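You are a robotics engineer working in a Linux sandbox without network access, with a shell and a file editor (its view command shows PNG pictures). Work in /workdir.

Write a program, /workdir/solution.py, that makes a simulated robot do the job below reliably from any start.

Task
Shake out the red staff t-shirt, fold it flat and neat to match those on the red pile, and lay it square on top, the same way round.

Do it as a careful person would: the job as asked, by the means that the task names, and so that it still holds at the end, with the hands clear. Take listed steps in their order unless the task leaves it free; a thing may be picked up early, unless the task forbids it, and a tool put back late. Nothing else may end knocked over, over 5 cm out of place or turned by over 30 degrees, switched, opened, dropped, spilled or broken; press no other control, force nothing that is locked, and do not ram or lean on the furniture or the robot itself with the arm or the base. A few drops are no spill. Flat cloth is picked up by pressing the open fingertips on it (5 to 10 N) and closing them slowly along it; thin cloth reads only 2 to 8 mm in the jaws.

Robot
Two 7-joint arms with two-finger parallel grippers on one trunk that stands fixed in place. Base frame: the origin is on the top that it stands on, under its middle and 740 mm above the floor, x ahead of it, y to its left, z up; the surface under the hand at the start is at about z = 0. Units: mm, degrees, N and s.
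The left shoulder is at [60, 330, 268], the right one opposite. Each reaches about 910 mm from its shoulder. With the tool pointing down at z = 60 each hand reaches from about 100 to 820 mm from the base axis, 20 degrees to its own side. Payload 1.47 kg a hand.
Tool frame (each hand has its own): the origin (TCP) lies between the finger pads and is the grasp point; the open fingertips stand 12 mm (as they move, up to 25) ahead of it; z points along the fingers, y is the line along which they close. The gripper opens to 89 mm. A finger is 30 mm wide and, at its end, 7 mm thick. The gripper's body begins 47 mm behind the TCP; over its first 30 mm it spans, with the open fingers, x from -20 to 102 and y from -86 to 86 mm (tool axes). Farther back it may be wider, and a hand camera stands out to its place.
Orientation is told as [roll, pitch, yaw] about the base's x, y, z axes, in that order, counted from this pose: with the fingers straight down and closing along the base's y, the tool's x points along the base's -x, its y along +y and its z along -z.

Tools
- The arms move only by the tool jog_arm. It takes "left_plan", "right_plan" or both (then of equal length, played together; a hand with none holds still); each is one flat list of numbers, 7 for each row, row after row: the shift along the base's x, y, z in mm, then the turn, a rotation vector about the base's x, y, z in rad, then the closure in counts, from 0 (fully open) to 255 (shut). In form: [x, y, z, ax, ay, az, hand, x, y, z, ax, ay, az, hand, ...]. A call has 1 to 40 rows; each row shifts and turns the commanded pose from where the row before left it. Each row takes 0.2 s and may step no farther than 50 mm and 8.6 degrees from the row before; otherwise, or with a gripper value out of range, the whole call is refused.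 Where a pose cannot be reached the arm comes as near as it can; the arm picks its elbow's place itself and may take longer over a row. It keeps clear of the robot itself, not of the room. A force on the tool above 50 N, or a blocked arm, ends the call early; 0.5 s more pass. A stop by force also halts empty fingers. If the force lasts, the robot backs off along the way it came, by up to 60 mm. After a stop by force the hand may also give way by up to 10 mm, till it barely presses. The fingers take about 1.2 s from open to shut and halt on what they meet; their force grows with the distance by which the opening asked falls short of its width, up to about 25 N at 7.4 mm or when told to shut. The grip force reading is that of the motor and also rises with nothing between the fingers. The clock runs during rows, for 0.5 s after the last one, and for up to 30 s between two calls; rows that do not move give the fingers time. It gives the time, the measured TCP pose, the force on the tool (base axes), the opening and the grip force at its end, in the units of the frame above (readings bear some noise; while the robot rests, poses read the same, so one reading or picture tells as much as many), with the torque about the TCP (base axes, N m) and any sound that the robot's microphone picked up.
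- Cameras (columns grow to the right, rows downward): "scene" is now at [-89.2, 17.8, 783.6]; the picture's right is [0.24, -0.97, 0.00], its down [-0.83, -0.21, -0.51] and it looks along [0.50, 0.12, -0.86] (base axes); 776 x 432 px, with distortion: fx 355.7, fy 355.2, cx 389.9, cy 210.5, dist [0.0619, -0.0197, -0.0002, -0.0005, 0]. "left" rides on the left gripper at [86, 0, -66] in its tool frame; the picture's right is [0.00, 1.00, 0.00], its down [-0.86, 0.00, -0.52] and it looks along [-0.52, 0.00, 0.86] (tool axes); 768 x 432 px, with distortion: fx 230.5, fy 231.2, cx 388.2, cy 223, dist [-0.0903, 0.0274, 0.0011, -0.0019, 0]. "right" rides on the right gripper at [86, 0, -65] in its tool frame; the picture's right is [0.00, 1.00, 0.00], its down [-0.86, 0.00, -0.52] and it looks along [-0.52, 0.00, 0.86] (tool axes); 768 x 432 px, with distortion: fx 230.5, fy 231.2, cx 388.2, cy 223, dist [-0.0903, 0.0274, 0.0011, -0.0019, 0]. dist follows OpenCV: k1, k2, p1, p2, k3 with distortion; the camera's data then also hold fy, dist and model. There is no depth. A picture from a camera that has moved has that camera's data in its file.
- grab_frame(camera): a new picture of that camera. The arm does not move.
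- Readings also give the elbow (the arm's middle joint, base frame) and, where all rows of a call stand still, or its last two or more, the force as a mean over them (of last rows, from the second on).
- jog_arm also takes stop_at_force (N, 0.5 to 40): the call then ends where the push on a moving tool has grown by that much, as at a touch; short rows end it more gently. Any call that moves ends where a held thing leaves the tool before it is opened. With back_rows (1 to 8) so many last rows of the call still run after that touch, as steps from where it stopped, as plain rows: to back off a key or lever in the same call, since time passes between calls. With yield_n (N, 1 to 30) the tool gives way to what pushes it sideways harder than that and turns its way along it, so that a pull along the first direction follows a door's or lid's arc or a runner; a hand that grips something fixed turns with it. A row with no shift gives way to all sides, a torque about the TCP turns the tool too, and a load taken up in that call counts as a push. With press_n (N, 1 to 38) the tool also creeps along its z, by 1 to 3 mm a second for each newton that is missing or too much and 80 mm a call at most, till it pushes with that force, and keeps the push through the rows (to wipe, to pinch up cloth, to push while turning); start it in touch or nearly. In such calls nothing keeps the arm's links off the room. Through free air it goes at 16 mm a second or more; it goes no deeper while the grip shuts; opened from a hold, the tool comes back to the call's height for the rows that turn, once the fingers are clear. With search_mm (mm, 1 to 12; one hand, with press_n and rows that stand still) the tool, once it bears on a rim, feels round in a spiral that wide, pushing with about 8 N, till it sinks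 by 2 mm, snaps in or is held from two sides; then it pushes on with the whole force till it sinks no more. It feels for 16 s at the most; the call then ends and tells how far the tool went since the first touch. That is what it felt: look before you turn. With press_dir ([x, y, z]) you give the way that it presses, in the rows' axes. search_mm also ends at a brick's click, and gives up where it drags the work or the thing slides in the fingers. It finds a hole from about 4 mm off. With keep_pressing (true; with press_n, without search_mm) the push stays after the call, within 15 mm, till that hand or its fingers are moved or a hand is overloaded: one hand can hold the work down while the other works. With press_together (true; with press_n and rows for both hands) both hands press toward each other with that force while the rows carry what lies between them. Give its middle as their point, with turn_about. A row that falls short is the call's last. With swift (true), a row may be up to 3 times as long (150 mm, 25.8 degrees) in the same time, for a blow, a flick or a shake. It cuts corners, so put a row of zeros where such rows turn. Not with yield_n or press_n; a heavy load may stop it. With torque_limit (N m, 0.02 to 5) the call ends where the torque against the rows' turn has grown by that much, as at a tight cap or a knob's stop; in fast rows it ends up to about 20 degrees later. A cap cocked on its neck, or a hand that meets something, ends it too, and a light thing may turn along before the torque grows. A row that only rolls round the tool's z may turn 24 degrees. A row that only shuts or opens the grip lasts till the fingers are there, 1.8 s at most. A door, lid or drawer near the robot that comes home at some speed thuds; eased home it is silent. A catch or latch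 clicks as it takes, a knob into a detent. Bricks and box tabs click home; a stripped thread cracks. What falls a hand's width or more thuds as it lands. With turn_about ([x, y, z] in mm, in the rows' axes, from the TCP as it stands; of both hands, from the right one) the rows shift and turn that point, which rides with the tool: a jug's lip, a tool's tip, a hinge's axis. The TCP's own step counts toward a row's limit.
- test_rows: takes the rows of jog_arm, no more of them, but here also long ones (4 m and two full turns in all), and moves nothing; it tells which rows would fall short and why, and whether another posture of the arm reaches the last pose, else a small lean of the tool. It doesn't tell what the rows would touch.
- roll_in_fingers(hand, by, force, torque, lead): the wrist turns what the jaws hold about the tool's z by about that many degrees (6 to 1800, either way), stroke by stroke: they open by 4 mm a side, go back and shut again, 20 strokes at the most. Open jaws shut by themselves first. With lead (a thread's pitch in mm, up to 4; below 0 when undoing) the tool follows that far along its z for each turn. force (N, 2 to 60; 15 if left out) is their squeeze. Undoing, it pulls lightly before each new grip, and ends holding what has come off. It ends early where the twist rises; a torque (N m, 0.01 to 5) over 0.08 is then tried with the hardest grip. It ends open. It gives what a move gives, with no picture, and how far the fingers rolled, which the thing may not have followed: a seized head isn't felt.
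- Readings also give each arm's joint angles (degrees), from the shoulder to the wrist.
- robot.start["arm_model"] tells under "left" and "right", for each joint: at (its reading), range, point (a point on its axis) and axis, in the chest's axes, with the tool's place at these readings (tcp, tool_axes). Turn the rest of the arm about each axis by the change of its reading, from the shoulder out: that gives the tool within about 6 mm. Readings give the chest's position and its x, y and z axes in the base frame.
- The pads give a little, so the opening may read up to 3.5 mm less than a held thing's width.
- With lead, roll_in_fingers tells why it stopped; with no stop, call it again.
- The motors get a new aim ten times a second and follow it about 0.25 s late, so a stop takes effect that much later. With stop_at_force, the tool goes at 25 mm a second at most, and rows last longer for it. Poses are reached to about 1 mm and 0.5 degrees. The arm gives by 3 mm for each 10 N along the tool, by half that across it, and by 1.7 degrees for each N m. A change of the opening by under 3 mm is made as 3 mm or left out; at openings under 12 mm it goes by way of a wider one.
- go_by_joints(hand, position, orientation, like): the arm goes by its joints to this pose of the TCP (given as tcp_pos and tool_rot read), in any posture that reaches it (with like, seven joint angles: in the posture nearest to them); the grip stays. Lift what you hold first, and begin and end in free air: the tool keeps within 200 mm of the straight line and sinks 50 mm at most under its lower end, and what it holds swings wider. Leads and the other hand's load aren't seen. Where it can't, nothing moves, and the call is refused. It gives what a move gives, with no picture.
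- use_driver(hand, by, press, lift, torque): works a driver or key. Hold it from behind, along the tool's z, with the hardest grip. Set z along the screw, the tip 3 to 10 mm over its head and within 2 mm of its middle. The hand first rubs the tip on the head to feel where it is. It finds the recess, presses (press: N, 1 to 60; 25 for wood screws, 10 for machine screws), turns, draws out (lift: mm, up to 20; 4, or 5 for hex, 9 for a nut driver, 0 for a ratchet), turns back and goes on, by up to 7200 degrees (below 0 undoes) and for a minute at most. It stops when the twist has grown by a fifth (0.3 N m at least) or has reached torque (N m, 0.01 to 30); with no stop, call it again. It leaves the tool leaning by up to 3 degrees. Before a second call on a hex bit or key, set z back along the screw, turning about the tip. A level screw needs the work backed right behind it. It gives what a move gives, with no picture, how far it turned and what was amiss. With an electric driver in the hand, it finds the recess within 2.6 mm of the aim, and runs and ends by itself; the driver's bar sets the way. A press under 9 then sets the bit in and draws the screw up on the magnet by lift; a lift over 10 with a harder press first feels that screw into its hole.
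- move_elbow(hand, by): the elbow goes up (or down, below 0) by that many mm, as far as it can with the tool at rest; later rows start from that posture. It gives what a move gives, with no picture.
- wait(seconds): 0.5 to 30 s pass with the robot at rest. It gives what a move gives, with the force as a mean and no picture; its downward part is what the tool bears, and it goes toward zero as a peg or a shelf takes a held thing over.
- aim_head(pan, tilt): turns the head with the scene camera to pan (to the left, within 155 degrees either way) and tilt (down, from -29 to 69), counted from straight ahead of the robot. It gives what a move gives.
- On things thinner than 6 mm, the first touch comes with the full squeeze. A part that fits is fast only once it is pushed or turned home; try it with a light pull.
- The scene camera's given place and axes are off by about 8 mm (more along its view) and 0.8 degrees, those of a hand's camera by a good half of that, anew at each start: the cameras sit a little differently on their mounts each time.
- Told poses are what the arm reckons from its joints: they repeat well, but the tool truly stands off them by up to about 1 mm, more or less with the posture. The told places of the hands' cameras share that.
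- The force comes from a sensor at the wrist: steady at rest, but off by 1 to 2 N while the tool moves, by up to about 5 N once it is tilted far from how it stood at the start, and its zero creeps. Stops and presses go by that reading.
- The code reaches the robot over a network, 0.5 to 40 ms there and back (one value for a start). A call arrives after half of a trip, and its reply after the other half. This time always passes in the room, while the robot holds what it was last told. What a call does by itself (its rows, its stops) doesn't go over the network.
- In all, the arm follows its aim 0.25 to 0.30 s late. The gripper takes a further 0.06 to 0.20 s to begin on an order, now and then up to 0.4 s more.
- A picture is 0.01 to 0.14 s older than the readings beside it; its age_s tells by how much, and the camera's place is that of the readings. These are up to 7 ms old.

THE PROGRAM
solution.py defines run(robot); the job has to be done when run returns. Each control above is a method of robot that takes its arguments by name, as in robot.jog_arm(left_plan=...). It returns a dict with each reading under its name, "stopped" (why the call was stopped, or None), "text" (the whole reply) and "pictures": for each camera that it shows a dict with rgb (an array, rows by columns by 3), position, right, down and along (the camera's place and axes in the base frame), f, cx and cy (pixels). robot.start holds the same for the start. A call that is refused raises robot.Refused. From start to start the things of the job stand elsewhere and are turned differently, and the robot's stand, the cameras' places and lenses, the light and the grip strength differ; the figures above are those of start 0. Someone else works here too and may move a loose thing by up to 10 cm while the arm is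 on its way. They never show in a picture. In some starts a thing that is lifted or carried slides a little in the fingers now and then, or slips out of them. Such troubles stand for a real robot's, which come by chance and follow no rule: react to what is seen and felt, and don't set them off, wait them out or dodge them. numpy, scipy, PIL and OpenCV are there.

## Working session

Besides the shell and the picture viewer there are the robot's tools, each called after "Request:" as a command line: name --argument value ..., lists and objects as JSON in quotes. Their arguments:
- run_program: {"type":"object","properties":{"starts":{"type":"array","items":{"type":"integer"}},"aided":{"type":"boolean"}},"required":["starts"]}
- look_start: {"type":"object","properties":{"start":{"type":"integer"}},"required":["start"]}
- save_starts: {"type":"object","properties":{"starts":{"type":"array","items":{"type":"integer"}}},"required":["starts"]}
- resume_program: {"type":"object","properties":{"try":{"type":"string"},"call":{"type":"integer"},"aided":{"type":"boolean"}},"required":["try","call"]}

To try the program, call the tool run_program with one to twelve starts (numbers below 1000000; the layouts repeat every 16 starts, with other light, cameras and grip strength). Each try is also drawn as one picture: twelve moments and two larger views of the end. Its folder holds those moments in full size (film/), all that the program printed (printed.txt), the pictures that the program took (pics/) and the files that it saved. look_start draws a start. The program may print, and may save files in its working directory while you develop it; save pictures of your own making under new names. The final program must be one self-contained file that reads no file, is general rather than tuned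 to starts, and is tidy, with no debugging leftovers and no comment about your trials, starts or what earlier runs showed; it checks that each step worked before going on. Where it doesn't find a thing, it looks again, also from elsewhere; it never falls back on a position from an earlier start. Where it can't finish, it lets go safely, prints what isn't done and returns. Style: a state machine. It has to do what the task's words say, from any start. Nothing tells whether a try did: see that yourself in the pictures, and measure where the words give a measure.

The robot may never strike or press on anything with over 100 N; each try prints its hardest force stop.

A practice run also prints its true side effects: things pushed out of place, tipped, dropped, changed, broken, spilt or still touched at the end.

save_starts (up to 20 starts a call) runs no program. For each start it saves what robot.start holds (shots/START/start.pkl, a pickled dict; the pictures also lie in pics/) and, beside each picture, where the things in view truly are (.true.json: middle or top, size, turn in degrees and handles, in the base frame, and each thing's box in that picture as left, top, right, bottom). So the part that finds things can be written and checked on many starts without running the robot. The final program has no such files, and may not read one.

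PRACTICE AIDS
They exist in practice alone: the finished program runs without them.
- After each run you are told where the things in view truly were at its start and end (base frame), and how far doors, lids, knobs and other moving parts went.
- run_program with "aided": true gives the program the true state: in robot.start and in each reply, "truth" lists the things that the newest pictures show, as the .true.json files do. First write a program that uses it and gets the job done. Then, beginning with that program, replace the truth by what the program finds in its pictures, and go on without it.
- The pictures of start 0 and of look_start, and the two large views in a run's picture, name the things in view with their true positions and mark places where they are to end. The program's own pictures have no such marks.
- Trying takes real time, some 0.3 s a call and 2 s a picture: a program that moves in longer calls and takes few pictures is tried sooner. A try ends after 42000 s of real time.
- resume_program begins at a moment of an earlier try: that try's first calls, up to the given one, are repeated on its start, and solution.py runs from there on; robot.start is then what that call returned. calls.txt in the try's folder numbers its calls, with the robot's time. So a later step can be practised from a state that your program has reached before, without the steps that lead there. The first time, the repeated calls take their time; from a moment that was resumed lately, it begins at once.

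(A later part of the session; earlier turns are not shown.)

View /workdir/viz/a.png

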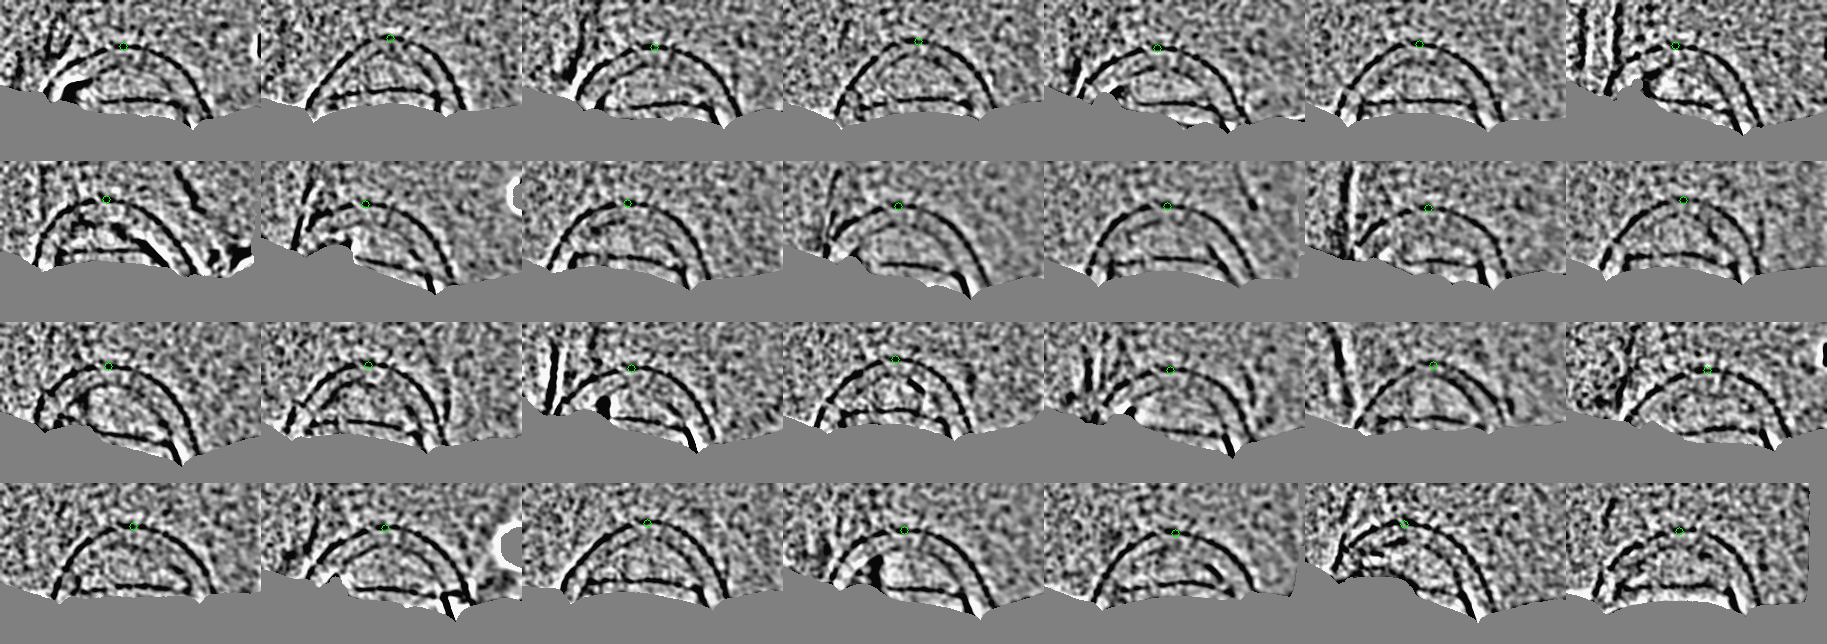

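```bash
cd /workdir && ls && wc -l dev/*.py && cat dev/base.py && cat dev/build.py
```

```text
dev
dev_v1
dev_v2
dev_v3
dev_v4
dev_v5
dev_v6
pics
runs
shots
solution.py
start0
tools
viz
   137 dev/arms.py
   148 dev/base.py
    24 dev/build.py
   993 dev/core.py
    29 dev/e1.py
     3 dev/e2.py
    33 dev/e3.py
    12 dev/e4.py
    15 dev/e5.py
    32 dev/exp.py
    73 dev/fake.py
   506 dev/job.py
   888 dev/last_dev.py
     4 dev/mk.py
   202 dev/see.py
    18 dev/t1.py
    15 dev/t10.py
    18 dev/t11.py
    22 dev/t12.py
    22 dev/t13.py
    11 dev/t14.py
    28 dev/t15.py
    11 dev/t2.py
    12 dev/t3.py
    21 dev/t4.py
    17 dev/t5.py
    11 dev/t6.py
    18 dev/t7.py
    17 dev/t8.py
    11 dev/t9.py
    49 dev/x.py
  3400 total
"""Shake out a crumpled t-shirt, fold it and lay it on its pile."""
from dataclasses import dataclass

import cv2
import numpy as np
from scipy.optimize import least_squares
from scipy.spatial.transform import Rotation

HANDS = ("left", "right")
SIDE = {"left": 1, "right": -1}
OPEN, SHUT = 0, 255
TIP = 25.0          # shut fingertips ahead of the TCP
TOOL_DOWN = np.diag([-1.0, 1.0, -1.0])
UP = np.array([0.0, 0.0, 1.0])
SHOULDER = {hand: np.array([60.0, 330.0 * SIDE[hand], 268.0]) for hand in HANDS}


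# ---------------------------------------------------------------- geometry

def vec(x, y, z=0.0):
    return np.array([x, y, z], float)


def level(azimuth):
    """The level unit vector at this azimuth."""
    return vec(np.cos(np.radians(azimuth)), np.sin(np.radians(azimuth)))


def azimuth_of(v):
    return np.degrees(np.arctan2(v[1], v[0]))


def wrap(angle):
    return (angle + 180.0) % 360.0 - 180.0


def tool(yaw=0.0, tilt=0.0, toward=0.0):
    """A tool turned by yaw, whose fingers then lean by tilt toward an azimuth."""
    lean = Rotation.from_rotvec(-np.radians(tilt) * level(toward + 90))
    return (lean * Rotation.from_euler("z", yaw, degrees=True)).as_matrix() @ TOOL_DOWN


def reaching(hand, pos, yaw, least=0, toward=None):
    """A tool turned by yaw that leans no more than the arm needs to reach pos with ease."""
    d = pos - SHOULDER[hand]

    def arm_length(rot):
        wrist = d - 247 * rot[:, 2]
        axial = wrist @ rot[:, 2]
        return np.hypot(axial, np.linalg.norm(wrist - axial * rot[:, 2]) - 76)
    options = [tool(yaw, tilt, azimuth_of(d) if toward is None else toward) for tilt in range(least, 80, 2)]
    return next((rot for rot in options if arm_length(rot) < 600), min(options, key=arm_length))


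def project(cam, points):
    """Pixels of base-frame points; far outside the picture where unseen."""
    d = np.asarray(points, float) - cam["position"]
    depth = d @ cam["along"]
    x = d @ cam["right"] / np.maximum(depth, 1.0)
    y = d @ cam["down"] / np.maximum(depth, 1.0)
    k1, k2, p1, p2, k3 = cam["dist"]
    r2 = x * x + y * y
    gain = 1 + k1 * r2 + k2 * r2 ** 2 + k3 * r2 ** 3
    u = cam["f"] * (x * gain + 2 * p1 * x * y + p2 * (r2 + 2 * x * x)) + cam["cx"]
    v = cam["fy"] * (y * gain + p1 * (r2 + 2 * y * y) + 2 * p2 * x * y) + cam["cy"]
    corner = (cam["cx"] ** 2 + cam["cy"] ** 2) / cam["f"] ** 2
    unseen = (depth <= 1.0) | (r2 > 1.4 * corner)
    return np.stack([np.where(unseen, -1e4, u), np.where(unseen, -1e4, v)], -1)


def axes_of(cam):
    return np.stack([cam["right"], cam["down"], cam["along"]], 1)


def remounted(cam, error):
    """The camera, turned by error[:3] and shifted by error[3:] in its own axes."""
    right, down, along = (axes_of(cam) @ Rotation.from_rotvec(error[:3]).as_matrix()).T
    return {**cam, "right": right, "down": down, "along": along,
            "position": cam["position"] + axes_of(cam) @ error[3:]}


def mount_error(cams, marks, height):
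    """How a hand camera sits off its mount, from where it saw one mark of known height."""
    usual = np.array([0.005, 0.005, 0.005, 3.0, 3.0, 6.0])
    sights = [axes_of(cam).T @ (mark - cam["position"]) for cam, mark in zip(cams, marks)]

    def misfit(error):
        spots = []
        for cam, sight in zip(cams, sights):
            cam = remounted(cam, error)
            ray = axes_of(cam) @ sight
            spots.append(cam["position"] + ray * (height - cam["position"][2]) / ray[2])
        return np.concatenate([(spots - np.mean(spots, 0)).ravel(), error / usual])
    return least_squares(misfit, np.zeros(6), x_scale=usual).x


# ------------------------------------------------------------------ vision

class View:
    """A picture redrawn to scale on a plane.

    Rows run along `ahead`, columns along `aside`, both counted in mm from `origin`.
    """

    def __init__(self, cam, origin, ahead, aside, reach, pixel=2.0):
        self.origin, self.ahead, self.aside, self.pixel = origin, ahead, aside, pixel
        self.s, self.t = np.meshgrid(np.arange(-reach[0], reach[0] + 0.1, pixel),
                                     np.arange(-reach[1], reach[1] + 0.1, pixel), indexing="ij")
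        self.points = self.point(self.s[..., None], self.t[..., None])
        uv = project(cam, self.points).astype(np.float32)
        height, width = cam["rgb"].shape[:2]
        self.seen = (uv >= 0).all(-1) & (uv[..., 0] < width - 1) & (uv[..., 1] < height - 1)
        smooth = cv2.GaussianBlur(cam["rgb"].astype(np.float32), (0, 0), 0.6)
        self.rgb = cv2.remap(smooth, uv[..., 0], uv[..., 1], cv2.INTER_LINEAR) + 4.0
        r, g, b = np.moveaxis(self.rgb, -1, 0)
        self.red = self.seen & (r > 1.6 * g) & (g - b < 0.2 * (r - b))

    @classmethod
    def flat(cls, cam, origin, azimuth, reach, pixel=2.0):
        return cls(cam, origin, level(azimuth), level(azimuth + 90), reach, pixel)

    def point(self, s, t):
        return self.origin + s * self.ahead + t * self.aside

    def centre(self, mask):
        return self.points[mask].mean(0)

    def area(self, mask):
        return mask.sum() * self.pixel ** 2

    def disc(self, size):
        n = 2 * int(size / self.pixel / 2) + 1
        return cv2.getStructuringElement(cv2.MORPH_ELLIPSE, (n, n))

    def opened(self, mask, size):
        return cv2.morphologyEx(mask.astype(np.uint8), cv2.MORPH_OPEN, self.disc(size)) > 0

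    def closed(self, mask, size):
        return cv2.morphologyEx(mask.astype(np.uint8), cv2.MORPH_CLOSE, self.disc(size)) > 0

    def grown(self, mask, by):
        return cv2.dilate(mask.astype(np.uint8), self.disc(2 * by)) > 0

    def blobs(self, mask, least):
        """The connected parts of a mask of at least that area, the largest first."""
        _, labels, stats, _ = cv2.connectedComponentsWithStats(mask.astype(np.uint8), connectivity=4)
        areas = stats[1:, cv2.CC_STAT_AREA] * self.pixel ** 2
        return [labels == i + 1 for i in np.argsort(-areas) if areas[i] >= least]
"""build.py dev [python for VAR] -> self-contained solution.py with logging;  build.py final -> tidy solution.py"""
import sys,ast,re
src=''.join(open(f'/workdir/dev/{p}.py').read() for p in ('base','see','arms','job'))
open('/workdir/dev/core.py','w').write(src)
if sys.argv[1]=='final':
    drop=set()
    for n in ast.walk(ast.parse(src)):
        if isinstance(n,ast.Expr) and isinstance(n.value,ast.Call) and getattr(n.value.func,'id','')=='note': drop|=set(range(n.lineno,n.end_lineno+1))
    src=''.join(l for i,l in enumerate(src.splitlines(True),1) if i not in drop)
    src=src.replace('def note(*a): pass\nVAR = {}\n\n\n','')
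    src=re.sub(r'VAR\.get\("\w+", ([^()]*)\)',r'\1',src)
    assert 'VAR' not in src and 'note(' not in src
else:
    spy=open('/workdir/dev/exp.py').read(); spy=spy[spy.index('class Spy'):spy.index('def drive')]
    src=src[:src.index('def run(robot):')]+'''import os,re
def log(*a):
    with open('log.txt','a') as f: print(*a,file=f)
note=log
'''+spy+'''def run(robot):
    n=int(re.search(r'start(\\d+)',os.getcwd()).group(1))
    job=setup(n); log('var',VAR)
    job(Spy(robot)).run()
'''+(open(sys.argv[2]).read() if len(sys.argv)>2 else 'def setup(n): return Job\n')
open('/workdir/solution.py','w').write(src); compile(src,'s','exec')
```

```bash
cd /workdir && cat dev/see.py
```

```text
def filled(mask):
    """The mask with its holes shut."""
    outlines, _ = cv2.findContours(mask.astype(np.uint8), cv2.RETR_EXTERNAL, cv2.CHAIN_APPROX_NONE)
    return cv2.drawContours(np.zeros(mask.shape, np.uint8), outlines, -1, 1, cv2.FILLED) > 0


def cloth_of(view):
    """Red cloth, with its print."""
    red = view.opened(view.red, 6)
    holes = filled(red) & ~red
    for hole in view.blobs(holes, 26000):
        holes &= ~hole
    return red | holes


def ink_of(view):
    """The pale print that red cloth surrounds."""
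    cloth = filled(view.closed(view.opened(view.red, 4), 16))
    inside = cloth & view.seen & ~view.red
    for gap in view.blobs(inside, 26000):
        inside &= ~gap
    if not inside.any():
        return inside
    green = view.rgb[..., 1]
    dark = np.median(green[cloth & view.red])
    pale = np.percentile(green[inside], 90)
    return inside & (green > max((dark + pale) / 2, 1.5 * dark))


def logos_in(view):
    """The solid parts of prints, the largest first."""
    return view.blobs(view.opened(ink_of(view), 14), 1500)


@dataclass
class Pile:
    """The top shirt of the pile: the middle of its top, and where its collar points."""
    centre: np.ndarray
    azimuth: float
    length: float
    width: float
    logo: np.ndarray

    @classmethod
    def between(cls, sightings):
        """The mean of several sightings."""
        centre, length, width, logo, collar = (np.mean(values, 0) for values in zip(
            *[(p.centre, p.length, p.width, p.logo, level(p.azimuth)) for p in sightings]))
        return cls(centre, azimuth_of(collar) % 360, length, width, logo)

    def at(self, along, across, up=0.0):
        """A point counted toward the collar, toward the left hand's side, and upward."""
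        return self.centre + along * level(self.azimuth) + across * level(self.azimuth - 90) + up * UP

    def place_of(self, point):
        """How far a point lies toward the collar and toward the left hand's side."""
        d = point - self.centre
        return d @ level(self.azimuth), d @ level(self.azimuth - 90)

    def shifted(self, before, after):
        """The pile after the move that two sightings by one camera show."""
        turn = wrap(after.azimuth - before.azimuth)
        logo = self.logo + after.logo - before.logo
        centre = logo + Rotation.from_euler("z", turn, degrees=True).apply(self.centre - self.logo)
        return Pile(centre, (self.azimuth + turn) % 360, self.length, self.width, logo)

    def covers(self, points, margin):
        d = points - self.centre
        return ((np.abs(d @ level(self.azimuth)) < self.length / 2 + margin)
                & (np.abs(d @ level(self.azimuth + 90)) < self.width / 2 + margin))


def find_logo(cam, near, reach):
    """The middle of the largest print on the level plane through `near`."""
    view = View.flat(cam, near, 0, (reach, reach), 2.0)
    logos = logos_in(view)
    return view.centre(logos[0]) if logos else None


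def shirt_around(cam, logo):
    """The folded shirt that bears this print."""
    view = View.flat(cam, logo, 0, (340, 340), 1.5)
    middle = (view.s.shape[0] // 2, view.s.shape[1] // 2)
    shirt = [b for b in view.blobs(view.opened(cloth_of(view), 30), 30000) if b[middle]]
    if not shirt:
        return None
    shirt = view.grown(shirt[0], 12) & cloth_of(view)
    (x, y), sides, turn = cv2.minAreaRect(view.points[shirt][:, :2].astype(np.float32))
    length, width = max(sides), min(sides)
    if view.area(shirt) < 0.85 * length * width:
        return None
    centre = vec(x, y, logo[2])
    azimuth = turn if sides[0] > sides[1] else turn + 90
    if (logo - centre) @ level(azimuth) > 0:                    # the print lies toward the folded end
        azimuth += 180
    return Pile(centre, azimuth % 360, length, width, logo)


def find_pile(cam, near, reach):
    """The folded shirt on the level plane through `near`."""
    view = View.flat(cam, near, 0, (reach, reach), 2.0)
    shirts = (shirt_around(cam, view.centre(logo)) for logo in logos_in(view))
    return next((shirt for shirt in shirts if shirt is not None), None)


def hidden_by(pile, cam, view, margin):
    """The part of a view that the pile takes up."""
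    hidden = np.zeros(view.red.shape, bool)
    sight = view.points - cam["position"]
    for z in np.linspace(0, pile.centre[2], 4):
        reach = (z - cam["position"][2]) / np.minimum(sight[..., 2:], -1.0)
        hidden |= pile.covers(cam["position"] + reach * sight, margin)
    return hidden


def loose_cloth(cam, view, pile, least):
    """The largest piece of red cloth in a view, apart from the pile."""
    cloth = cloth_of(view) & ~hidden_by(pile, cam, view, 20)
    pieces = view.blobs(cloth, least)
    return pieces[0] if pieces else None


@dataclass
class Tip:
    """A tip of cloth on the table: the azimuth from it into the cloth, and the angle that the cloth fills around it."""
    point: np.ndarray
    inward: float
    angle: float


def find_tip(view, cloth, outward, near=None):
    """The tip of the cloth that lies farthest along `outward`."""
    points = view.points[view.opened(cloth, 8)]
    options = points if near is None else points[np.linalg.norm(points - near, axis=1) < 70]
    if len(options) == 0:
        return None
    reach = options @ level(outward)
    point = options[reach > reach.max() - 4].mean(0)
    around = np.linalg.norm(view.points - point, axis=-1) < 55
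    return Tip(point, azimuth_of(view.centre(cloth & around) - point), 360 * cloth[around].mean())


def hangs_open(cam, left, right):
    """How much of the space under the two hands the cloth fills, and its print if that shows."""
    view = View(cam, (left + right) / 2 - 330 * UP, UP, level(azimuth_of(left - right)), (330, 330), 3.0)
    half = np.linalg.norm(left - right) / 2
    under = (np.abs(view.t) < half - 50) & (view.s > -170) & (view.s < 250)
    fill = (cloth_of(view) & under).sum() / under.sum()
    logos = [view.centre(b) - view.origin for b in logos_in(view)]
    logos = [p for p in logos if abs(p @ view.aside) < 70 and p[2] > -190]
    return fill, bool(logos)


def lowest_tip(cam, pile, top, aside, reach, bias=0.0):
    """The tip of cloth that hangs lowest in the upright plane through `top`, and its lowest point.

    With a bias, tips that lie farther along `aside` count as lower.
    """
    view = View(cam, vec(top[0], top[1], top[2] / 2), UP, aside, (top[2] / 2, reach), 3.0)
    cloth = loose_cloth(cam, view, pile, 8000)
    if cloth is None:
        return None
    points = view.points[view.opened(cloth, 9)]
    depth = bias * (points @ aside) - points[:, 2]
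    return points[depth > depth.max() - 4].mean(0), points[:, 2].min()


def relief(cams, pile):
    """Points on the cloth that lies on the pile, from the heights at which two pictures of its weave match best."""
    def blurred(picture, size):
        return cv2.GaussianBlur(picture, (0, 0), size)
    heights, matches = np.arange(0.0, 70.0, 2.0), []
    for up in heights:
        views = [View.flat(cam, pile.at(0, 0, up), pile.azimuth, (pile.length / 2, pile.width / 2), 1.5) for cam in cams]
        shades = [np.log(view.rgb[..., 0]) for view in views]
        first, second = (np.clip(shade - blurred(shade, 4), -0.04, 0.04) for shade in shades)
        matches.append(blurred(first * second, 9) / np.sqrt(blurred(first ** 2, 9) * blurred(second ** 2, 9) + 1e-12))
    view, height = views[0], heights[np.argmax(matches, 0)]
    even = cv2.morphologyEx(height, cv2.MORPH_GRADIENT, np.ones((3, 3))) < 8
    inner = (np.abs(view.s + 20) < pile.length / 2 - 40) & (np.abs(view.t) < pile.width / 2 - 25)
    sure = np.any(view.blobs(inner & even & (np.max(matches, 0) > 0.25), 5000) or [inner & False], 0)
    return np.column_stack([view.points[sure][:, :2], pile.centre[2] + height[sure]])


def humps_in(points, above):
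    """The tops of the humps that rise above a height, the highest first."""
    humps = []
    while np.count_nonzero(points[:, 2] > above) > 100:
        crest = points[points[:, 2] >= np.sort(points[:, 2])[-100]]
        humps.append(crest[np.argmin(np.linalg.norm(crest - np.median(crest, 0), axis=1))])
        points = points[np.linalg.norm(points - humps[-1], axis=1) > 55]
    return humps


def jutting(cam, pile, up):
    """How far cloth sticks out of the line of the folded end, or of a side."""
    view = View.flat(cam, pile.at(0, 0, up), pile.azimuth, (260, 220), 1.5)
    cloth = view.blobs(view.opened(cloth_of(view), 6), 0)[0]
    edges = [np.where(cloth, reach, 0).max(axis) for reach, axis in ((-view.s, 0), (view.t, 1), (-view.t, 1))]
    return max(edge.max() - np.median(edge[edge > 0]) for edge in edges)
```

```bash
cd /workdir && cat dev/arms.py
```

```text
# ------------------------------------------------------------------ motion

class Setback(Exception):
    """A step did not work; the shirt has to be taken up afresh."""


@dataclass
class Pose:
    """A waypoint of one hand. What is left out stays as it is."""
    pos: np.ndarray = None
    rot: np.ndarray = None
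    grip: int = None


def fingertips(at, rot):
    """The waypoint that brings the shut fingertips to a point."""
    return Pose(at - TIP * rot[:, 2], rot)


def camera_over(point, yaw):
    """The waypoint that brings an upright hand's camera to a point."""
    return Pose(point + 86 * level(yaw) - 66 * UP, tool(yaw))


class Arms:
    """Moves the hands through waypoints and keeps the latest readings."""

    def __init__(self, robot):
        self.robot = robot
        self.now = robot.start
        self.aim = {h: self.measured(h) for h in HANDS}
        self.mount_errors = {}
        self.grip = {h: int(np.clip(255 * (1 - self.width(h) / 89), 0, 255)) for h in HANDS}

    def measured(self, hand):
        rot = Rotation.from_euler("xyz", self.now[hand + "_tool_rot"], degrees=True).as_matrix()
        return np.array(self.now[hand + "_tcp_pos"], float), rot @ TOOL_DOWN

    def pos(self, hand):
        return self.aim[hand][0].copy()

    def width(self, hand):
        return self.now[hand + "_width"]

    def force(self, hand):
        return np.array(self.now[hand + "_force"], float)

    def joints(self, hand):
        return np.array(self.now[hand + "_joint angles"], float)

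    def turned(self, hand):
        """Whether the hand is turned far from straight ahead."""
        return self.aim[hand][1][1, 1] < 0

    def holds(self, hand):
        return self.grip[hand] == SHUT and self.width(hand) > 0.6

    def look(self, camera):
        cam = self.robot.grab_frame(camera=camera)["pictures"][camera]
        return remounted(cam, self.mount_errors.get(camera, np.zeros(6)))

    def look_ahead(self, pan, tilt):
        if np.abs(np.subtract(self.now["head pan, tilt"], (pan, tilt))).max() > 1:
            self.now = self.robot.aim_head(pan=pan, tilt=tilt)
        return self.look("scene")

    def legs(self, hand, path):
        """The shift, turn and closure of each leg of a path, and the pose at its end."""
        (pos, rot), grip, legs = self.aim[hand], self.grip[hand], []
        for pose in path:
            to_pos = pos if pose.pos is None else pose.pos
            to_rot = rot if pose.rot is None else pose.rot
            grip = grip if pose.grip is None else pose.grip
            legs.append((to_pos - pos, Rotation.from_matrix(to_rot @ rot.T).as_rotvec(), grip))
            pos, rot = to_pos, to_rot
        return legs, (pos, rot)

    def move(self, paths, step=48.0, turn=8.4, rows=1, **options):
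        """Plays the hands' paths together, leg by leg. True if they arrived."""
        plans = {h: self.legs(h, p if isinstance(p, list) else [p]) for h, p in paths.items()}
        counts = np.max([[max(np.linalg.norm(shift) / step, np.degrees(np.linalg.norm(swing)) / turn)
                          for shift, swing, _ in legs] for legs, _ in plans.values()], 0)
        counts = np.maximum(np.ceil(counts), rows).astype(int)
        table = {h: [[*(shift / n), *(swing / n), grip]
                     for (shift, swing, grip), n in zip(legs, counts) for _ in range(n)]
                 for h, (legs, _) in plans.items()}
        for first in range(0, counts.sum(), 40):
            chunk = {h + "_plan": [float(x) for row in table[h][first:first + 40] for x in row] for h in table}
            self.now = self.robot.jog_arm(**chunk, **options)
            if self.now["stopped"]:
                break
        arrived = not self.now["stopped"]
        for hand, (legs, end) in plans.items():
            self.grip[hand] = legs[-1][2]
            pos, rot = self.measured(hand)
            off = (np.linalg.norm(pos - end[0]) > 12
                   or Rotation.from_matrix(rot @ end[1].T).magnitude() > np.radians(5))
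            pressed = "press_n" in options
            self.aim[hand] = (pos, rot) if off or pressed or self.now["stopped"] else end
            arrived = arrived and (pressed or not off)
        return arrived

    def carry(self, paths, **options):
        """Moves, and makes sure that the hands have arrived and still hold what they held."""
        held = [h for h in HANDS if self.holds(h)]
        arrived = self.move(paths, **options)
        if any(self.grip[h] == SHUT and not self.holds(h) for h in held):
            raise Setback("the shirt slipped out of the fingers")
        if not arrived:
            raise Setback("a hand did not get where it was sent")

    def touch(self, hands, force):
        """Lets the fingertips sink until they bear on what lies under them."""
        for _ in range(6):
            self.move({h: Pose() for h in hands}, rows=4, press_n=force)
            if all(self.force(h)[2] > force / 2 for h in hands):
                return
        raise Setback("the fingertips found nothing to bear on")

    def pinch(self, hands):
        """Presses the open fingertips on flat cloth and closes them along it."""
        self.touch(hands, 6)
        self.move({h: [Pose(), Pose(grip=SHUT)] for h in hands}, press_n=6)
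        return all(self.holds(h) for h in hands)

    def swing(self, hand, pos, yaw, like):
        """Takes a free hand by the joints to an upright pose, in the posture nearest to `like`."""
        self.now = self.robot.go_by_joints(hand=hand, position=[float(x) for x in pos],
                                           orientation=[0, 0, float(yaw)], like=[float(q) for q in like])
        self.aim[hand] = self.measured(hand)

    def swing_elbow_up(self, hand, pos, yaw):
        """The same with the elbow on top. Long series of rows let it drift outward and down."""
        inward = -SIDE[hand] * azimuth_of(pos - SHOULDER[hand])
        self.swing(hand, pos, yaw, [inward, 0, 0, 110, 0, 70, inward + SIDE[hand] * yaw - 180])
```

```bash
cd /workdir && cat dev/job.py
```

```text
# ----------------------------------------------------------------- the job

PARK = {"left": vec(280, 330, 380), "right": vec(330, -420, 380)}
ELBOW_OUT = {"left": [42, -54, -20, 129, -17, 103, -154], "right": [49, -54, -36, 122, -29, 104, -162]}
TABLE_GAZES = ((0, 55), (-35, 50), (35, 50))
CURTAIN_GAZE = (0, 36)
BEFORE_PINCH = 27.0     # height of the TCP over flat cloth at which open fingertips are about to touch it
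HANG_YAWS = (-80, -110, -55, -80)      # turns of the right hand that may bring the lowest corner to lie flat
FLAT_CORNER = 104       # angle that a corner fills at the least if it is not folded over
CORNER_THICKNESS = 5.8  # opening of the jaws with one corner in them, at the most
HEM_SPAN = 410          # distance between the hands that hold a hem with no fold caught in it, at the least
MOST_SETBACKS = 6


def note(*a): pass
VAR = {}


class Job:
    """Each state is a method that returns the next state."""

    def __init__(self, robot):
        self.arms = Arms(robot)
        self.pile = None
        self.sighting = None        # the pile as the head's camera last saw it
        self.gaze = TABLE_GAZES[0]
        self.length = None          # how far the shirt hangs down from the right hand
        self.span = None            # distance between the hands at which the cloth is about to be taut
        self.shoulder = None        # where the shirt can be taken up again while it lies flat
        self.lays = 0               # tries at the first corner from the present hold
        self.corner_tries = 0       # tries at the second
        self.creased = False        # whether the spread shirt lacked some of its width
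        self.setbacks = 0

    def run(self):
        state = self.survey
        while state is not None:
            note("==", state.__name__)
            try:
                state = state()
            except (Setback, self.arms.robot.Refused) as trouble:
                print(f"{state.__name__}: {trouble}")
                note("setback", trouble)
                if state == self.give_up:
                    return
                self.setbacks += 1
                state = self.recover if self.setbacks <= VAR.get("most", MOST_SETBACKS) else self.give_up

    # ---- shared steps

    def both(self, waypoints, **options):
        """Carries the shirt along waypoints(hand, side)."""
        self.arms.carry({h: waypoints(h, SIDE[h]) for h in HANDS}, **options)

    def park(self):
        """Takes the open hands out of the way, with the elbows turned outward."""
        arms = self.arms
        arms.move({h: [Pose(arms.pos(h) + max(0, 250 - arms.pos(h)[2]) * UP, grip=OPEN),
                       Pose(rot=tool(100 * SIDE[h])) if arms.turned(h) else Pose(),
                       Pose(PARK[h], tool())] for h in HANDS})
        for hand in HANDS:
            if np.abs(arms.joints(hand) - ELBOW_OUT[hand]).max() > 10:
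                arms.swing(hand, PARK[hand], 0, ELBOW_OUT[hand])

    def let_go(self, away, grip=120):
        arms = self.arms
        arms.move({h: [Pose(grip=grip), Pose(arms.pos(h) + away)] for h in HANDS})

    def stretch(self, most, pull, step):
        """Parts the hands until the cloth between them is taut. Gives their distance."""
        arms = self.arms
        line = arms.pos("left") - arms.pos("right")
        span = np.linalg.norm(line)
        line /= span

        def tension():
            return (arms.force("right") - arms.force("left")) @ line / 2
        while span < most and tension() < pull:
            span += step
            self.both(lambda h, s: Pose(arms.pos(h) + s * step / 2 * line))
        return span

    # ---- finding the pile

    def follow_pile(self):
        """Looks whether the pile has been shifted, and keeps track of it. True if it has."""
        before = self.sighting
        now = find_pile(self.arms.look_ahead(*self.gaze), before.logo, 220)
        note("follow", now and (np.round(now.logo - before.logo), round(now.azimuth - before.azimuth, 1),
                                round(now.length - before.length), round(now.width - before.width)))
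        if now is None or max(abs(now.length - before.length), abs(now.width - before.width)) > 20:
            return False
        if np.linalg.norm(now.logo - before.logo) < 4 and abs(wrap(now.azimuth - before.azimuth)) < 2:
            return False
        self.pile, self.sighting = self.pile.shifted(before, now), now
        return True

    def survey(self):
        """Finds the pile, feels its height, and learns on it how the right hand's camera sits."""
        arms = self.arms
        self.park()
        for self.gaze in TABLE_GAZES:
            rough = find_pile(arms.look_ahead(*self.gaze), vec(450, 0, 35), 550)
            if rough is not None:
                break
        else:
            raise Setback("the pile is not in sight")
        arms.mount_errors.clear()
        cams = []
        for along, across, up, turn in ((0, 110, 340, 90), (-130, 0, 300, 0), (-60, -60, 300, -90), (-110, 50, 220, 45)):
            arms.move({"right": camera_over(rough.at(along, across, up), wrap(rough.azimuth) + turn)})
            cams.append(arms.look("right"))
        arms.move({"right": Pose(rough.at(0, 0, 50), grip=SHUT)})
        arms.touch(["right"], 4)
        near = vec(*rough.logo[:2], arms.pos("right")[2] - TIP)
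        self.park()
        marks = [find_logo(cam, near, 150) for cam in cams]
        if any(mark is None or np.linalg.norm(mark - near) > 50 for mark in marks):
            raise Setback("the pile was not where it had been seen")
        error = mount_error(cams, marks, near[2])
        sightings = [find_pile(remounted(cam, error), near, 150) for cam in cams[:2]]
        if None in sightings:
            raise Setback("the pile could not be measured")
        self.pile, self.sighting = Pile.between(sightings), rough
        note("pile", self.pile, "error", np.round(error * [57, 57, 57, 1, 1, 1], 2))
        if self.follow_pile():
            self.pile = None
            raise Setback("the pile was shifted while it was measured")
        arms.mount_errors["right"] = error
        return self.grab

    # ---- opening the shirt

    def find_heap(self, cam):
        """The middle of the loose shirt, a spot on its top, and the yaw at which to take it.

        Both are counted from the heap's longest tail, so that they turn with the heap.
        """
        view = View.flat(cam, vec(400, 0, 55), 0, (330, 520), 3.0)
        heap = loose_cloth(cam, view, self.pile, 8000)
        inner = [] if heap is None else view.points[~view.grown(~heap, 15)]
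        if len(inner) == 0:
            return None
        middle = view.centre(heap)
        offsets = view.points[heap] - middle
        radii = np.linalg.norm(offsets, axis=1)
        tail = azimuth_of(offsets[radii > radii.max() - 8].mean(0))
        away = level(tail - 129)
        spot = middle + 0.55 * (offsets @ away).max() * away
        yaw = (tail + 112 + 130) % 180 - 130
        return middle, inner[np.argmin(np.linalg.norm(inner - spot, axis=1))], yaw

    def grab(self):
        """Takes the heap by its top."""
        arms = self.arms
        found = next(filter(None, (self.find_heap(arms.look_ahead(*gaze)) for gaze in TABLE_GAZES)), None)
        if found is not None:
            arms.swing_elbow_up("right", vec(*found[0][:2], 300), 0)
        for height in (98, 65, 35):
            if found is not None:
                arms.move({"right": Pose(vec(*found[0][:2], 300), tool(0, -5), OPEN)})
                found = self.find_heap(arms.look("right"))
            if found is None:
                raise Setback("the shirt is not in sight")
            _, spot, yaw = found
            note("heap", found[0].round(), spot.round(), round(yaw))
            arms.move({"right": [Pose(vec(*spot[:2], 200), tool(yaw)), Pose(vec(*spot[:2], height)), Pose(grip=SHUT)]})
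            if arms.holds("right"):
                self.lays = self.corner_tries = 0
                return self.hang
        raise Setback("the heap could not be gripped")

    def take_shoulder(self):
        """Takes up the flat shirt again beside its neck."""
        arms, spot = self.arms, self.shoulder
        self.shoulder = None
        arms.swing_elbow_up("right", spot + 250 * UP, 0)
        arms.move({"right": [Pose(spot + 200 * UP, grip=150), Pose(spot + BEFORE_PINCH * UP)]})
        if not arms.pinch(["right"]):
            raise Setback("the shoulder could not be pinched")
        self.lays = self.corner_tries = 0
        return self.hang

    def find_trailing_tip(self, hand, outward, sharp):
        """The tip of the cloth on the table that lies farthest toward `outward`, as seen from close by.

        From there it is looked for toward `sharp`, along which no edge of it runs.
        """
        arms = self.arms
        cam = arms.look_ahead(*TABLE_GAZES[0])
        view = View.flat(cam, vec(330, 0, 5), 0, (210, 230), 2.0)
        cloth = loose_cloth(cam, view, self.pile, 2000)
        tip = None if cloth is None else find_tip(view, cloth, outward)
        if tip is not None:
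            note("trailing", tip.point.round(), round(tip.inward))
            arms.carry({hand: Pose(tip.point + 15 * level(outward) + 120 * UP, tool(outward), 80)})
            view = View.flat(arms.look(hand), tip.point, 0, (130, 130), 1.5)
            tip = find_tip(view, cloth_of(view), sharp, tip.point)
        note("tip", tip and (tip.point.round(), round(tip.inward), round(tip.angle)))
        return tip

    def pinch_tip(self, hand, tip):
        """Pinches a corner with the jaws closing across the hem, so that the hem is not gathered."""
        hem = tip.inward - 55 * SIDE[hand]
        spot = tip.point + 17 * level(hem) + 22 * level(hem + 90 * SIDE[hand])
        spot[2] = BEFORE_PINCH
        self.arms.carry({hand: [Pose(spot + 40 * UP, tool(hem + 180), 125), Pose(spot)]})
        return self.arms.pinch([hand])

    def hang(self):
        """Lets the shirt hang from the right hand, and sees how far down it reaches."""
        arms = self.arms
        if self.lays == len(HANG_YAWS):
            raise Setback("no corner could be taken from this hold")
        turn, top = HANG_YAWS[self.lays], vec(290, 40, 800)
        self.lays += 1
        arms.carry({"right": [Pose(vec(*arms.pos("right")[:2], 400)), Pose(vec(300, 40, 500), tool(turn)), Pose(top, tool(turn, 70, 45)), Pose()],
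                    "left": [Pose(vec(330, 350, 300), tool(90), 80), Pose(vec(400, 380, 250), tool(140)),
                             Pose(vec(420, 380, 150), tool(180, 50, -100)), Pose()]}, rows=[1, 1, 1, 3])
        found = lowest_tip(arms.look("left"), self.pile, top + vec(15, 15), level(0), 200)
        if found is None:
            raise Setback("the shirt does not hang from the hand")
        self.length = np.clip(top[2] - found[1], 400, 740)
        note("hang", found[0].round(), round(self.length))
        return self.first_corner

    def first_corner(self):
        """Draws the hanging shirt's lowest corner over the table, for the left hand to take."""
        arms, heading, turn = self.arms, -48, HANG_YAWS[self.lays - 1]
        start = vec(225, 85, self.length + 15)
        end = start + 370 * level(heading) - 225 * UP
        arms.carry({"right": [Pose(p, reaching("right", p, turn, least, 45)) for p, least in
                              ((start + 40 * UP, 50), (start, 45), (end, 10))],
                    "left": [Pose(vec(330, 370, 250), tool(130)), Pose(), Pose()]})
        tip = self.find_trailing_tip("left", heading + 180, heading + 164)
        choosy = self.lays < len(HANG_YAWS) - 1
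        if tip is None or choosy and tip.angle < FLAT_CORNER:
            return self.hang
        if not self.pinch_tip("left", tip):
            arms.carry({"left": Pose(arms.pos("left") + 30 * UP, grip=80)})
            return self.hang
        arms.carry({"left": Pose(vec(300, 100, 250)), "right": Pose(vec(400, -220, 480), tool())})
        note("first width", arms.width("left"))
        if arms.width("left") > CORNER_THICKNESS:
            return self.drop_corner
        self.span = self.length - 100
        return self.second_corner

    def drop_corner(self):
        """The left hand has caught more than a corner, and lets go of it."""
        arms = self.arms
        arms.carry({"left": [Pose(vec(300, 100, 200), tool(90)), Pose(grip=80), Pose(vec(280, 250, 300))],
                    "right": [Pose(vec(340, -80, 500), tool()), Pose(), Pose()]})
        return self.hang

    def second_corner(self):
        """The shirt hangs stretched between the hands. The right one changes over to its lowest tip."""
        arms, span = self.arms, self.span

        def curtain(x, left_y, z):
            ends = {"left": vec(x, left_y, z), "right": vec(x, left_y - np.sqrt(span ** 2 - 50 ** 2), z + 50)}
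            return {h: Pose(ends[h], reaching(h, ends[h], yaw)) for h, yaw in (("left", 90), ("right", 0))}
        arms.carry(curtain(440, span / 2, 620))
        span = self.stretch(820, pull=1.4, step=20) - 10
        left = arms.pos("left")
        found = lowest_tip(arms.look_ahead(*CURTAIN_GAZE), self.pile, vec(425, 0, 700), level(90), 450, bias=0.6)
        note("curtain", round(span), found and (found[0].round(), "depth", round(left[2] - found[0][2])))
        depth = 0 if found is None else left[2] - found[0][2]
        if depth < 280 and self.corner_tries == 0 and self.lays < len(HANG_YAWS) - 1:
            return self.drop_corner
        if depth < 220:
            raise Setback("no corner hangs down between the hands")
        aside = np.clip(left[1] - found[0][1], 120, 300)
        path = [curtain(x, aside, depth + z) for x, z in ((240, 90), (195, 30), (260, -10), (520, -185))]
        self.both(lambda h, s: [poses[h] for poses in path])
        drop = self.pile.at(0, 0, 100)
        arms.carry({"right": [Pose(drop), Pose(grip=60), Pose(drop + vec(-40, 0, 150))]})
        arms.swing_elbow_up("right", vec(420, -250, 290), -130)
        self.corner_tries += 1
        for _ in range(2):
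            tip = self.find_trailing_tip("right", 155, 155)
            if tip is not None and self.pinch_tip("right", tip):
                return self.shake_out
            arms.carry({"right": [Pose(arms.pos("right") + 100 * UP, grip=80), Pose(vec(420, -250, 290), tool(-130))]})
        raise Setback("the second corner could not be pinched")

    def shake_out(self):
        """Holds the shirt up, shakes it, and sees whether it hangs open from its hem."""
        arms = self.arms
        arms.carry({"left": [Pose(vec(400, 200, 350), tool(90, 10)), Pose(vec(330, 178, 760), tool(70, 55))],
                    "right": [Pose(vec(330, -130, 350), tool(-120, 10)), Pose(vec(330, -178, 760), tool(-70, 55))]})
        self.span = self.stretch(500, pull=2.6, step=10)
        up = {h: arms.pos(h) for h in HANDS}
        self.both(lambda h, s: [Pose(up[h] - 110 * UP), Pose(), Pose(up[h]), Pose()] * 2, step=150, swift=True)
        fill, front = hangs_open(arms.look_ahead(*CURTAIN_GAZE), up["left"], up["right"])
        note("open", round(self.span), round(fill, 2), front)
        if self.span < 500 and fill > 0.9:
            return self.spread
        if self.corner_tries >= 2:
            raise Setback("the shirt would not hang open")
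        self.span -= 10
        return self.second_corner

    # ---- folding

    def abreast(self, middle, half, turn, path, **options):
        """Carries the shirt along the pile's length, one hand on each side of the line `middle`.

        The path gives (along, up) of the fingertips: once for both, or the left's and then the right's.
        """
        def waypoints(hand, side):
            places = [p[:2] if hand == "left" else p[-2:] for p in path]
            tips = [self.pile.at(along, middle + side * half, up) for along, up in places]
            yaw = wrap(self.pile.azimuth + 180) + side * turn
            return [fingertips(tip, reaching(hand, tip + TIP * UP, yaw)) for tip in tips]
        self.both(waypoints, **options)

    def yaw_in_file(self, hand):
        return wrap(self.pile.azimuth + (180 if hand == "left" else 0))

    def in_file(self, path, toward=None, **options):
        """Carries the shirt with the left hand at the folded end and the right one at the shoulder.

        The path gives the left fingertips' along, across and up, and the least lean. Pairs are (left, right).
        """
        def waypoint(hand, place):
            along, across, up, lean = (np.broadcast_to(value, 2)[HANDS.index(hand)] for value in place)
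            tip = self.pile.at(along + (self.span if hand == "right" else 0), across, up)
            return fingertips(tip, reaching(hand, tip + TIP * UP, self.yaw_in_file(hand), int(lean), toward))
        self.both(lambda h, s: [waypoint(h, place) for place in path], **options)

    def look_down(self, along, across):
        """A picture of the shirt from above. The left hand waits beside it."""
        pile, yaw = self.pile, wrap(self.pile.azimuth + 90)
        self.arms.swing_elbow_up("left", pile.at(-90, 420, 200), wrap(pile.azimuth - 90))
        self.arms.swing_elbow_up("right", camera_over(pile.at(along, across, 330), yaw).pos, yaw)
        return self.arms.look("right")

    def cloth_on_line(self, cam, middle, azimuth, reach):
        """Where the cloth begins and ends on a level line, counted from its middle."""
        view = View.flat(cam, middle, azimuth, (reach, 12), 1.5)
        strips = view.blobs(view.opened(view.red, 6), 400)
        if not strips:
            raise Setback("the shirt does not lie where it was laid")
        return view.s[strips[0]].min(), view.s[strips[0]].max()

    def pinch_pair(self, spots, yaws, grip):
        arms = self.arms
        arms.move({h: [Pose(vec(*spots[h][:2], 200), tool(yaws[h]), grip), Pose(spots[h] + BEFORE_PINCH * UP)] for h in HANDS})
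        if not arms.pinch(HANDS):
            self.let_go(100 * UP, grip)
            raise Setback("the flat shirt could not be pinched")
        self.shoulder = None

    def spread(self):
        """Lays the shirt half on the pile, with its top tucked under and its hem over the table's edge."""
        table, half = -self.pile.centre[2], self.span / 2 - 4
        self.abreast(440, half, 80, [(-190, 640)])
        self.follow_pile()
        self.abreast(136, half, 80, [(0, 680), (45, 670), (55, 625), (180, 520), (160, 488),
                                     (-298, 61, -298, 81), (-323, 30 + table, -323, 21)], step=40)
        self.let_go(120 * UP, 100)
        return self.fold_in_half

    def fold_in_half(self):
        """Lifts the shirt by its waist and lays it down doubled, with the chest on top."""
        pile, table = self.pile, -self.pile.centre[2]
        logo = find_logo(self.look_down(0, 170), pile.at(10, 125), 150)
        if logo is None:
            self.shoulder = pile.at(45, 190, table)
            raise Setback("the shirt lies on its face")
        along, across = pile.place_of(logo)
        note("spread logo", round(along), round(across))
        self.shoulder = pile.at(along, min(across - 60, 90))
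        waist = along - 125
        edge = self.cloth_on_line(self.arms.look("left"), pile.at(waist, 330, table + 4), pile.azimuth - 90, 110)
        near, far = min(across + 198, 330 + edge[1] - 28), max(across - 196, 330 + edge[1] - 428, 30 - pile.width / 2)
        note("edge", round(330 + edge[1] - across))
        self.creased = self.span < HEM_SPAN or 330 + edge[1] - across < 205
        self.pinch_pair({"left": pile.at(waist, near, table), "right": pile.at(waist, far)},
                        {h: wrap(pile.azimuth + 180) + 90 * SIDE[h] for h in HANDS}, 110)
        middle = VAR.get("lane", 97) + (near + far) / 2 - across
        self.abreast(middle, (near - far) / 2, 90, [(-38, 160), (62, 400)])
        half = self.stretch(470, pull=1.2, step=8) / 2
        note("half", round(half))
        self.abreast(middle, half, 90,
                     [(197, 401), (197, 356, 192, 356), (167, 311, 132, 311), (-103, 46, -138, 46), (-163, 16 + table, -163, 16)], step=35)
        self.let_go(100 * UP - 30 * level(pile.azimuth))
        return self.fold_sides

    def fold_sides(self):
        """Lifts the doubled shirt along the line of its near side's fold, so that this side falls behind."""
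        pile, table = self.pile, -self.pile.centre[2]
        cam = self.look_down(-10, 225)
        logo = find_logo(cam, pile.at(-60, 100, 8), 120)
        if logo is None:
            raise Setback("the doubled shirt does not show its print")
        along, across = pile.place_of(logo)
        self.shoulder = pile.at(along + 205, across - 80, 5)
        if self.creased and self.setbacks < MOST_SETBACKS / 2:
            raise Setback("the shirt did not lie smooth when it was spread")
        line = across + 136
        fold, shoulder = self.cloth_on_line(cam, pile.at(0, line, table + 10), pile.azimuth, 260)
        note("sheet logo", round(along), round(across), "ends", round(fold), round(shoulder))
        self.span = min(shoulder - fold - 55, 246)
        self.pinch_pair({"left": pile.at(fold + 30, line, table + 7), "right": pile.at(fold + 30 + self.span, line + 5, table + 7)},
                        {h: self.yaw_in_file(h) for h in HANDS}, 85)
        self.in_file([(-135, 200, 200, 0), (-135, 170, 450, 0), (-200, 260, 500, 0), (-330, 350, 500, 10)])
        self.follow_pile()
        return self.lay_on_pile

    def lay_on_pile(self):
        """Draws the lower side across the pile and turns back over it, so that it lies tucked under."""
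        AL = VAR.get("al", -112)
        self.in_file([(-200, 240, 522, 0), (AL, 140, 522, 0)])
        self.in_file([(AL, 100, 522, 20), (AL, 78, 478, 46), (AL, -65, 367, 66), (AL, -157, 289, 78), (AL - 6, -102, 265, 76),
                      (-138, (77, 70), 92, 20), (-143, (124, 116), 18, 30)], self.pile.azimuth + 90, step=35)
        self.let_go(60 * UP + 50 * level(self.pile.azimuth - 90), 150)
        return self.pat

    def look_at_top(self):
        """Pictures of the pile's top from its near side and from its folded end."""
        arms, pile, cams = self.arms, self.pile, []
        for along, across, up, turn in ((0, 110, 360, 90), (-150, 0, 300, 0)):
            pose = camera_over(pile.at(along, across, up), wrap(pile.azimuth + turn))
            arms.move({"right": Pose(pose.pos, pose.rot, OPEN)})
            cams.append(arms.look("right"))
        return cams

    def pat(self):
        """Pats down the humps in the folded shirt."""
        arms, pile = self.arms, self.pile
        self.shoulder = pile.at(130, -95, 20)
        arms.move({"left": Pose(pile.at(-150, 400, 250), grip=OPEN), "right": Pose(pile.at(60, 170, 200))})
        for _ in range(2):
            humps = humps_in(relief(self.look_at_top(), pile), pile.centre[2] + 30)
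            note("humps", [(*map(round, pile.place_of(h)), round(h[2] - pile.centre[2])) for h in humps])
            for hump in humps[:4]:
                over = vec(*hump[:2], pile.centre[2] + 105)
                arms.move({"right": [Pose(over, reaching("right", over, -90), SHUT), Pose(over - 60 * UP)]})
                arms.touch(["right"], 8)
                arms.move({"right": Pose(over)})
        return self.inspect

    def inspect(self):
        """Measures how the folded shirt lies on the pile."""
        pile = self.pile
        cams = self.look_at_top()
        self.park()
        note("end", self.arms.look_ahead(-15, 52) and "")
        sightings = [find_pile(cam, pile.logo + 24 * UP, 150) for cam in cams]
        if None in sightings:
            raise Setback("the folded shirt is not square")
        stack = Pile.between(sightings)
        growth = np.array([stack.length - pile.length, stack.width - pile.width])
        flaws = (("overhangs the pile by", max(np.abs(pile.place_of(stack.centre)) + growth / 2), 22),
                 ("lies off the pile's middle by", abs(pile.place_of(stack.logo)[1] - pile.place_of(pile.logo)[1]), 20),
                 ("has a corner that sticks out by", jutting(cams[1], pile, 18), 14),
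                 ("rises to", max((hump[2] for hump in humps_in(relief(cams, pile), 0)), default=0) - pile.centre[2], 45))
        note("packet", np.round(pile.place_of(stack.centre)), growth.round(), [round(f[1]) for f in flaws],
             "logo", np.round(np.subtract(pile.place_of(stack.logo), pile.place_of(pile.logo))))
        for flaw, size, most in flaws:
            if size > most:
                raise Setback(f"the folded shirt {flaw} {size:.0f} mm")
        print("The shirt lies folded on the pile.")
        return None

    # ---- setbacks

    def put_down(self):
        """Lowers what the hands hold into a heap beside the pile, and clears the hands."""
        arms = self.arms
        held = [h for h in HANDS if arms.holds(h)]
        if held:
            spot = self.pile.at(-10, 310)
            places = {h: spot + 75 * SIDE[h] * (len(held) - 1) * level(90) for h in held}

            def above(hand, height):
                pos = vec(*places[hand][:2], height)
                return Pose(pos, reaching(hand, pos, 80 * SIDE[hand]))
            free = {h: Pose(PARK[h], grip=OPEN) for h in HANDS if h not in held}
            if free:
                arms.move({h: [Pose(arms.pos(h) + 100 * UP), pose] for h, pose in free.items()})
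            arms.move({h: [above(h, 700), above(h, 110), Pose(grip=OPEN)] for h in held})
        self.park()

    def recover(self):
        """Finds the way back into the work after a setback."""
        if self.pile is None:
            return self.survey
        if self.arms.holds("right") and self.corner_tries == 0 and self.lays < len(HANG_YAWS):
            return self.drop_corner if self.arms.holds("left") else self.hang
        self.put_down()
        self.follow_pile()
        return self.grab if self.shoulder is None else self.take_shoulder

    def give_up(self):
        print("Not done: the shirt does not lie neatly folded on the pile.")
        self.put_down()
        return None


def run(robot):
    Job(robot).run()
```

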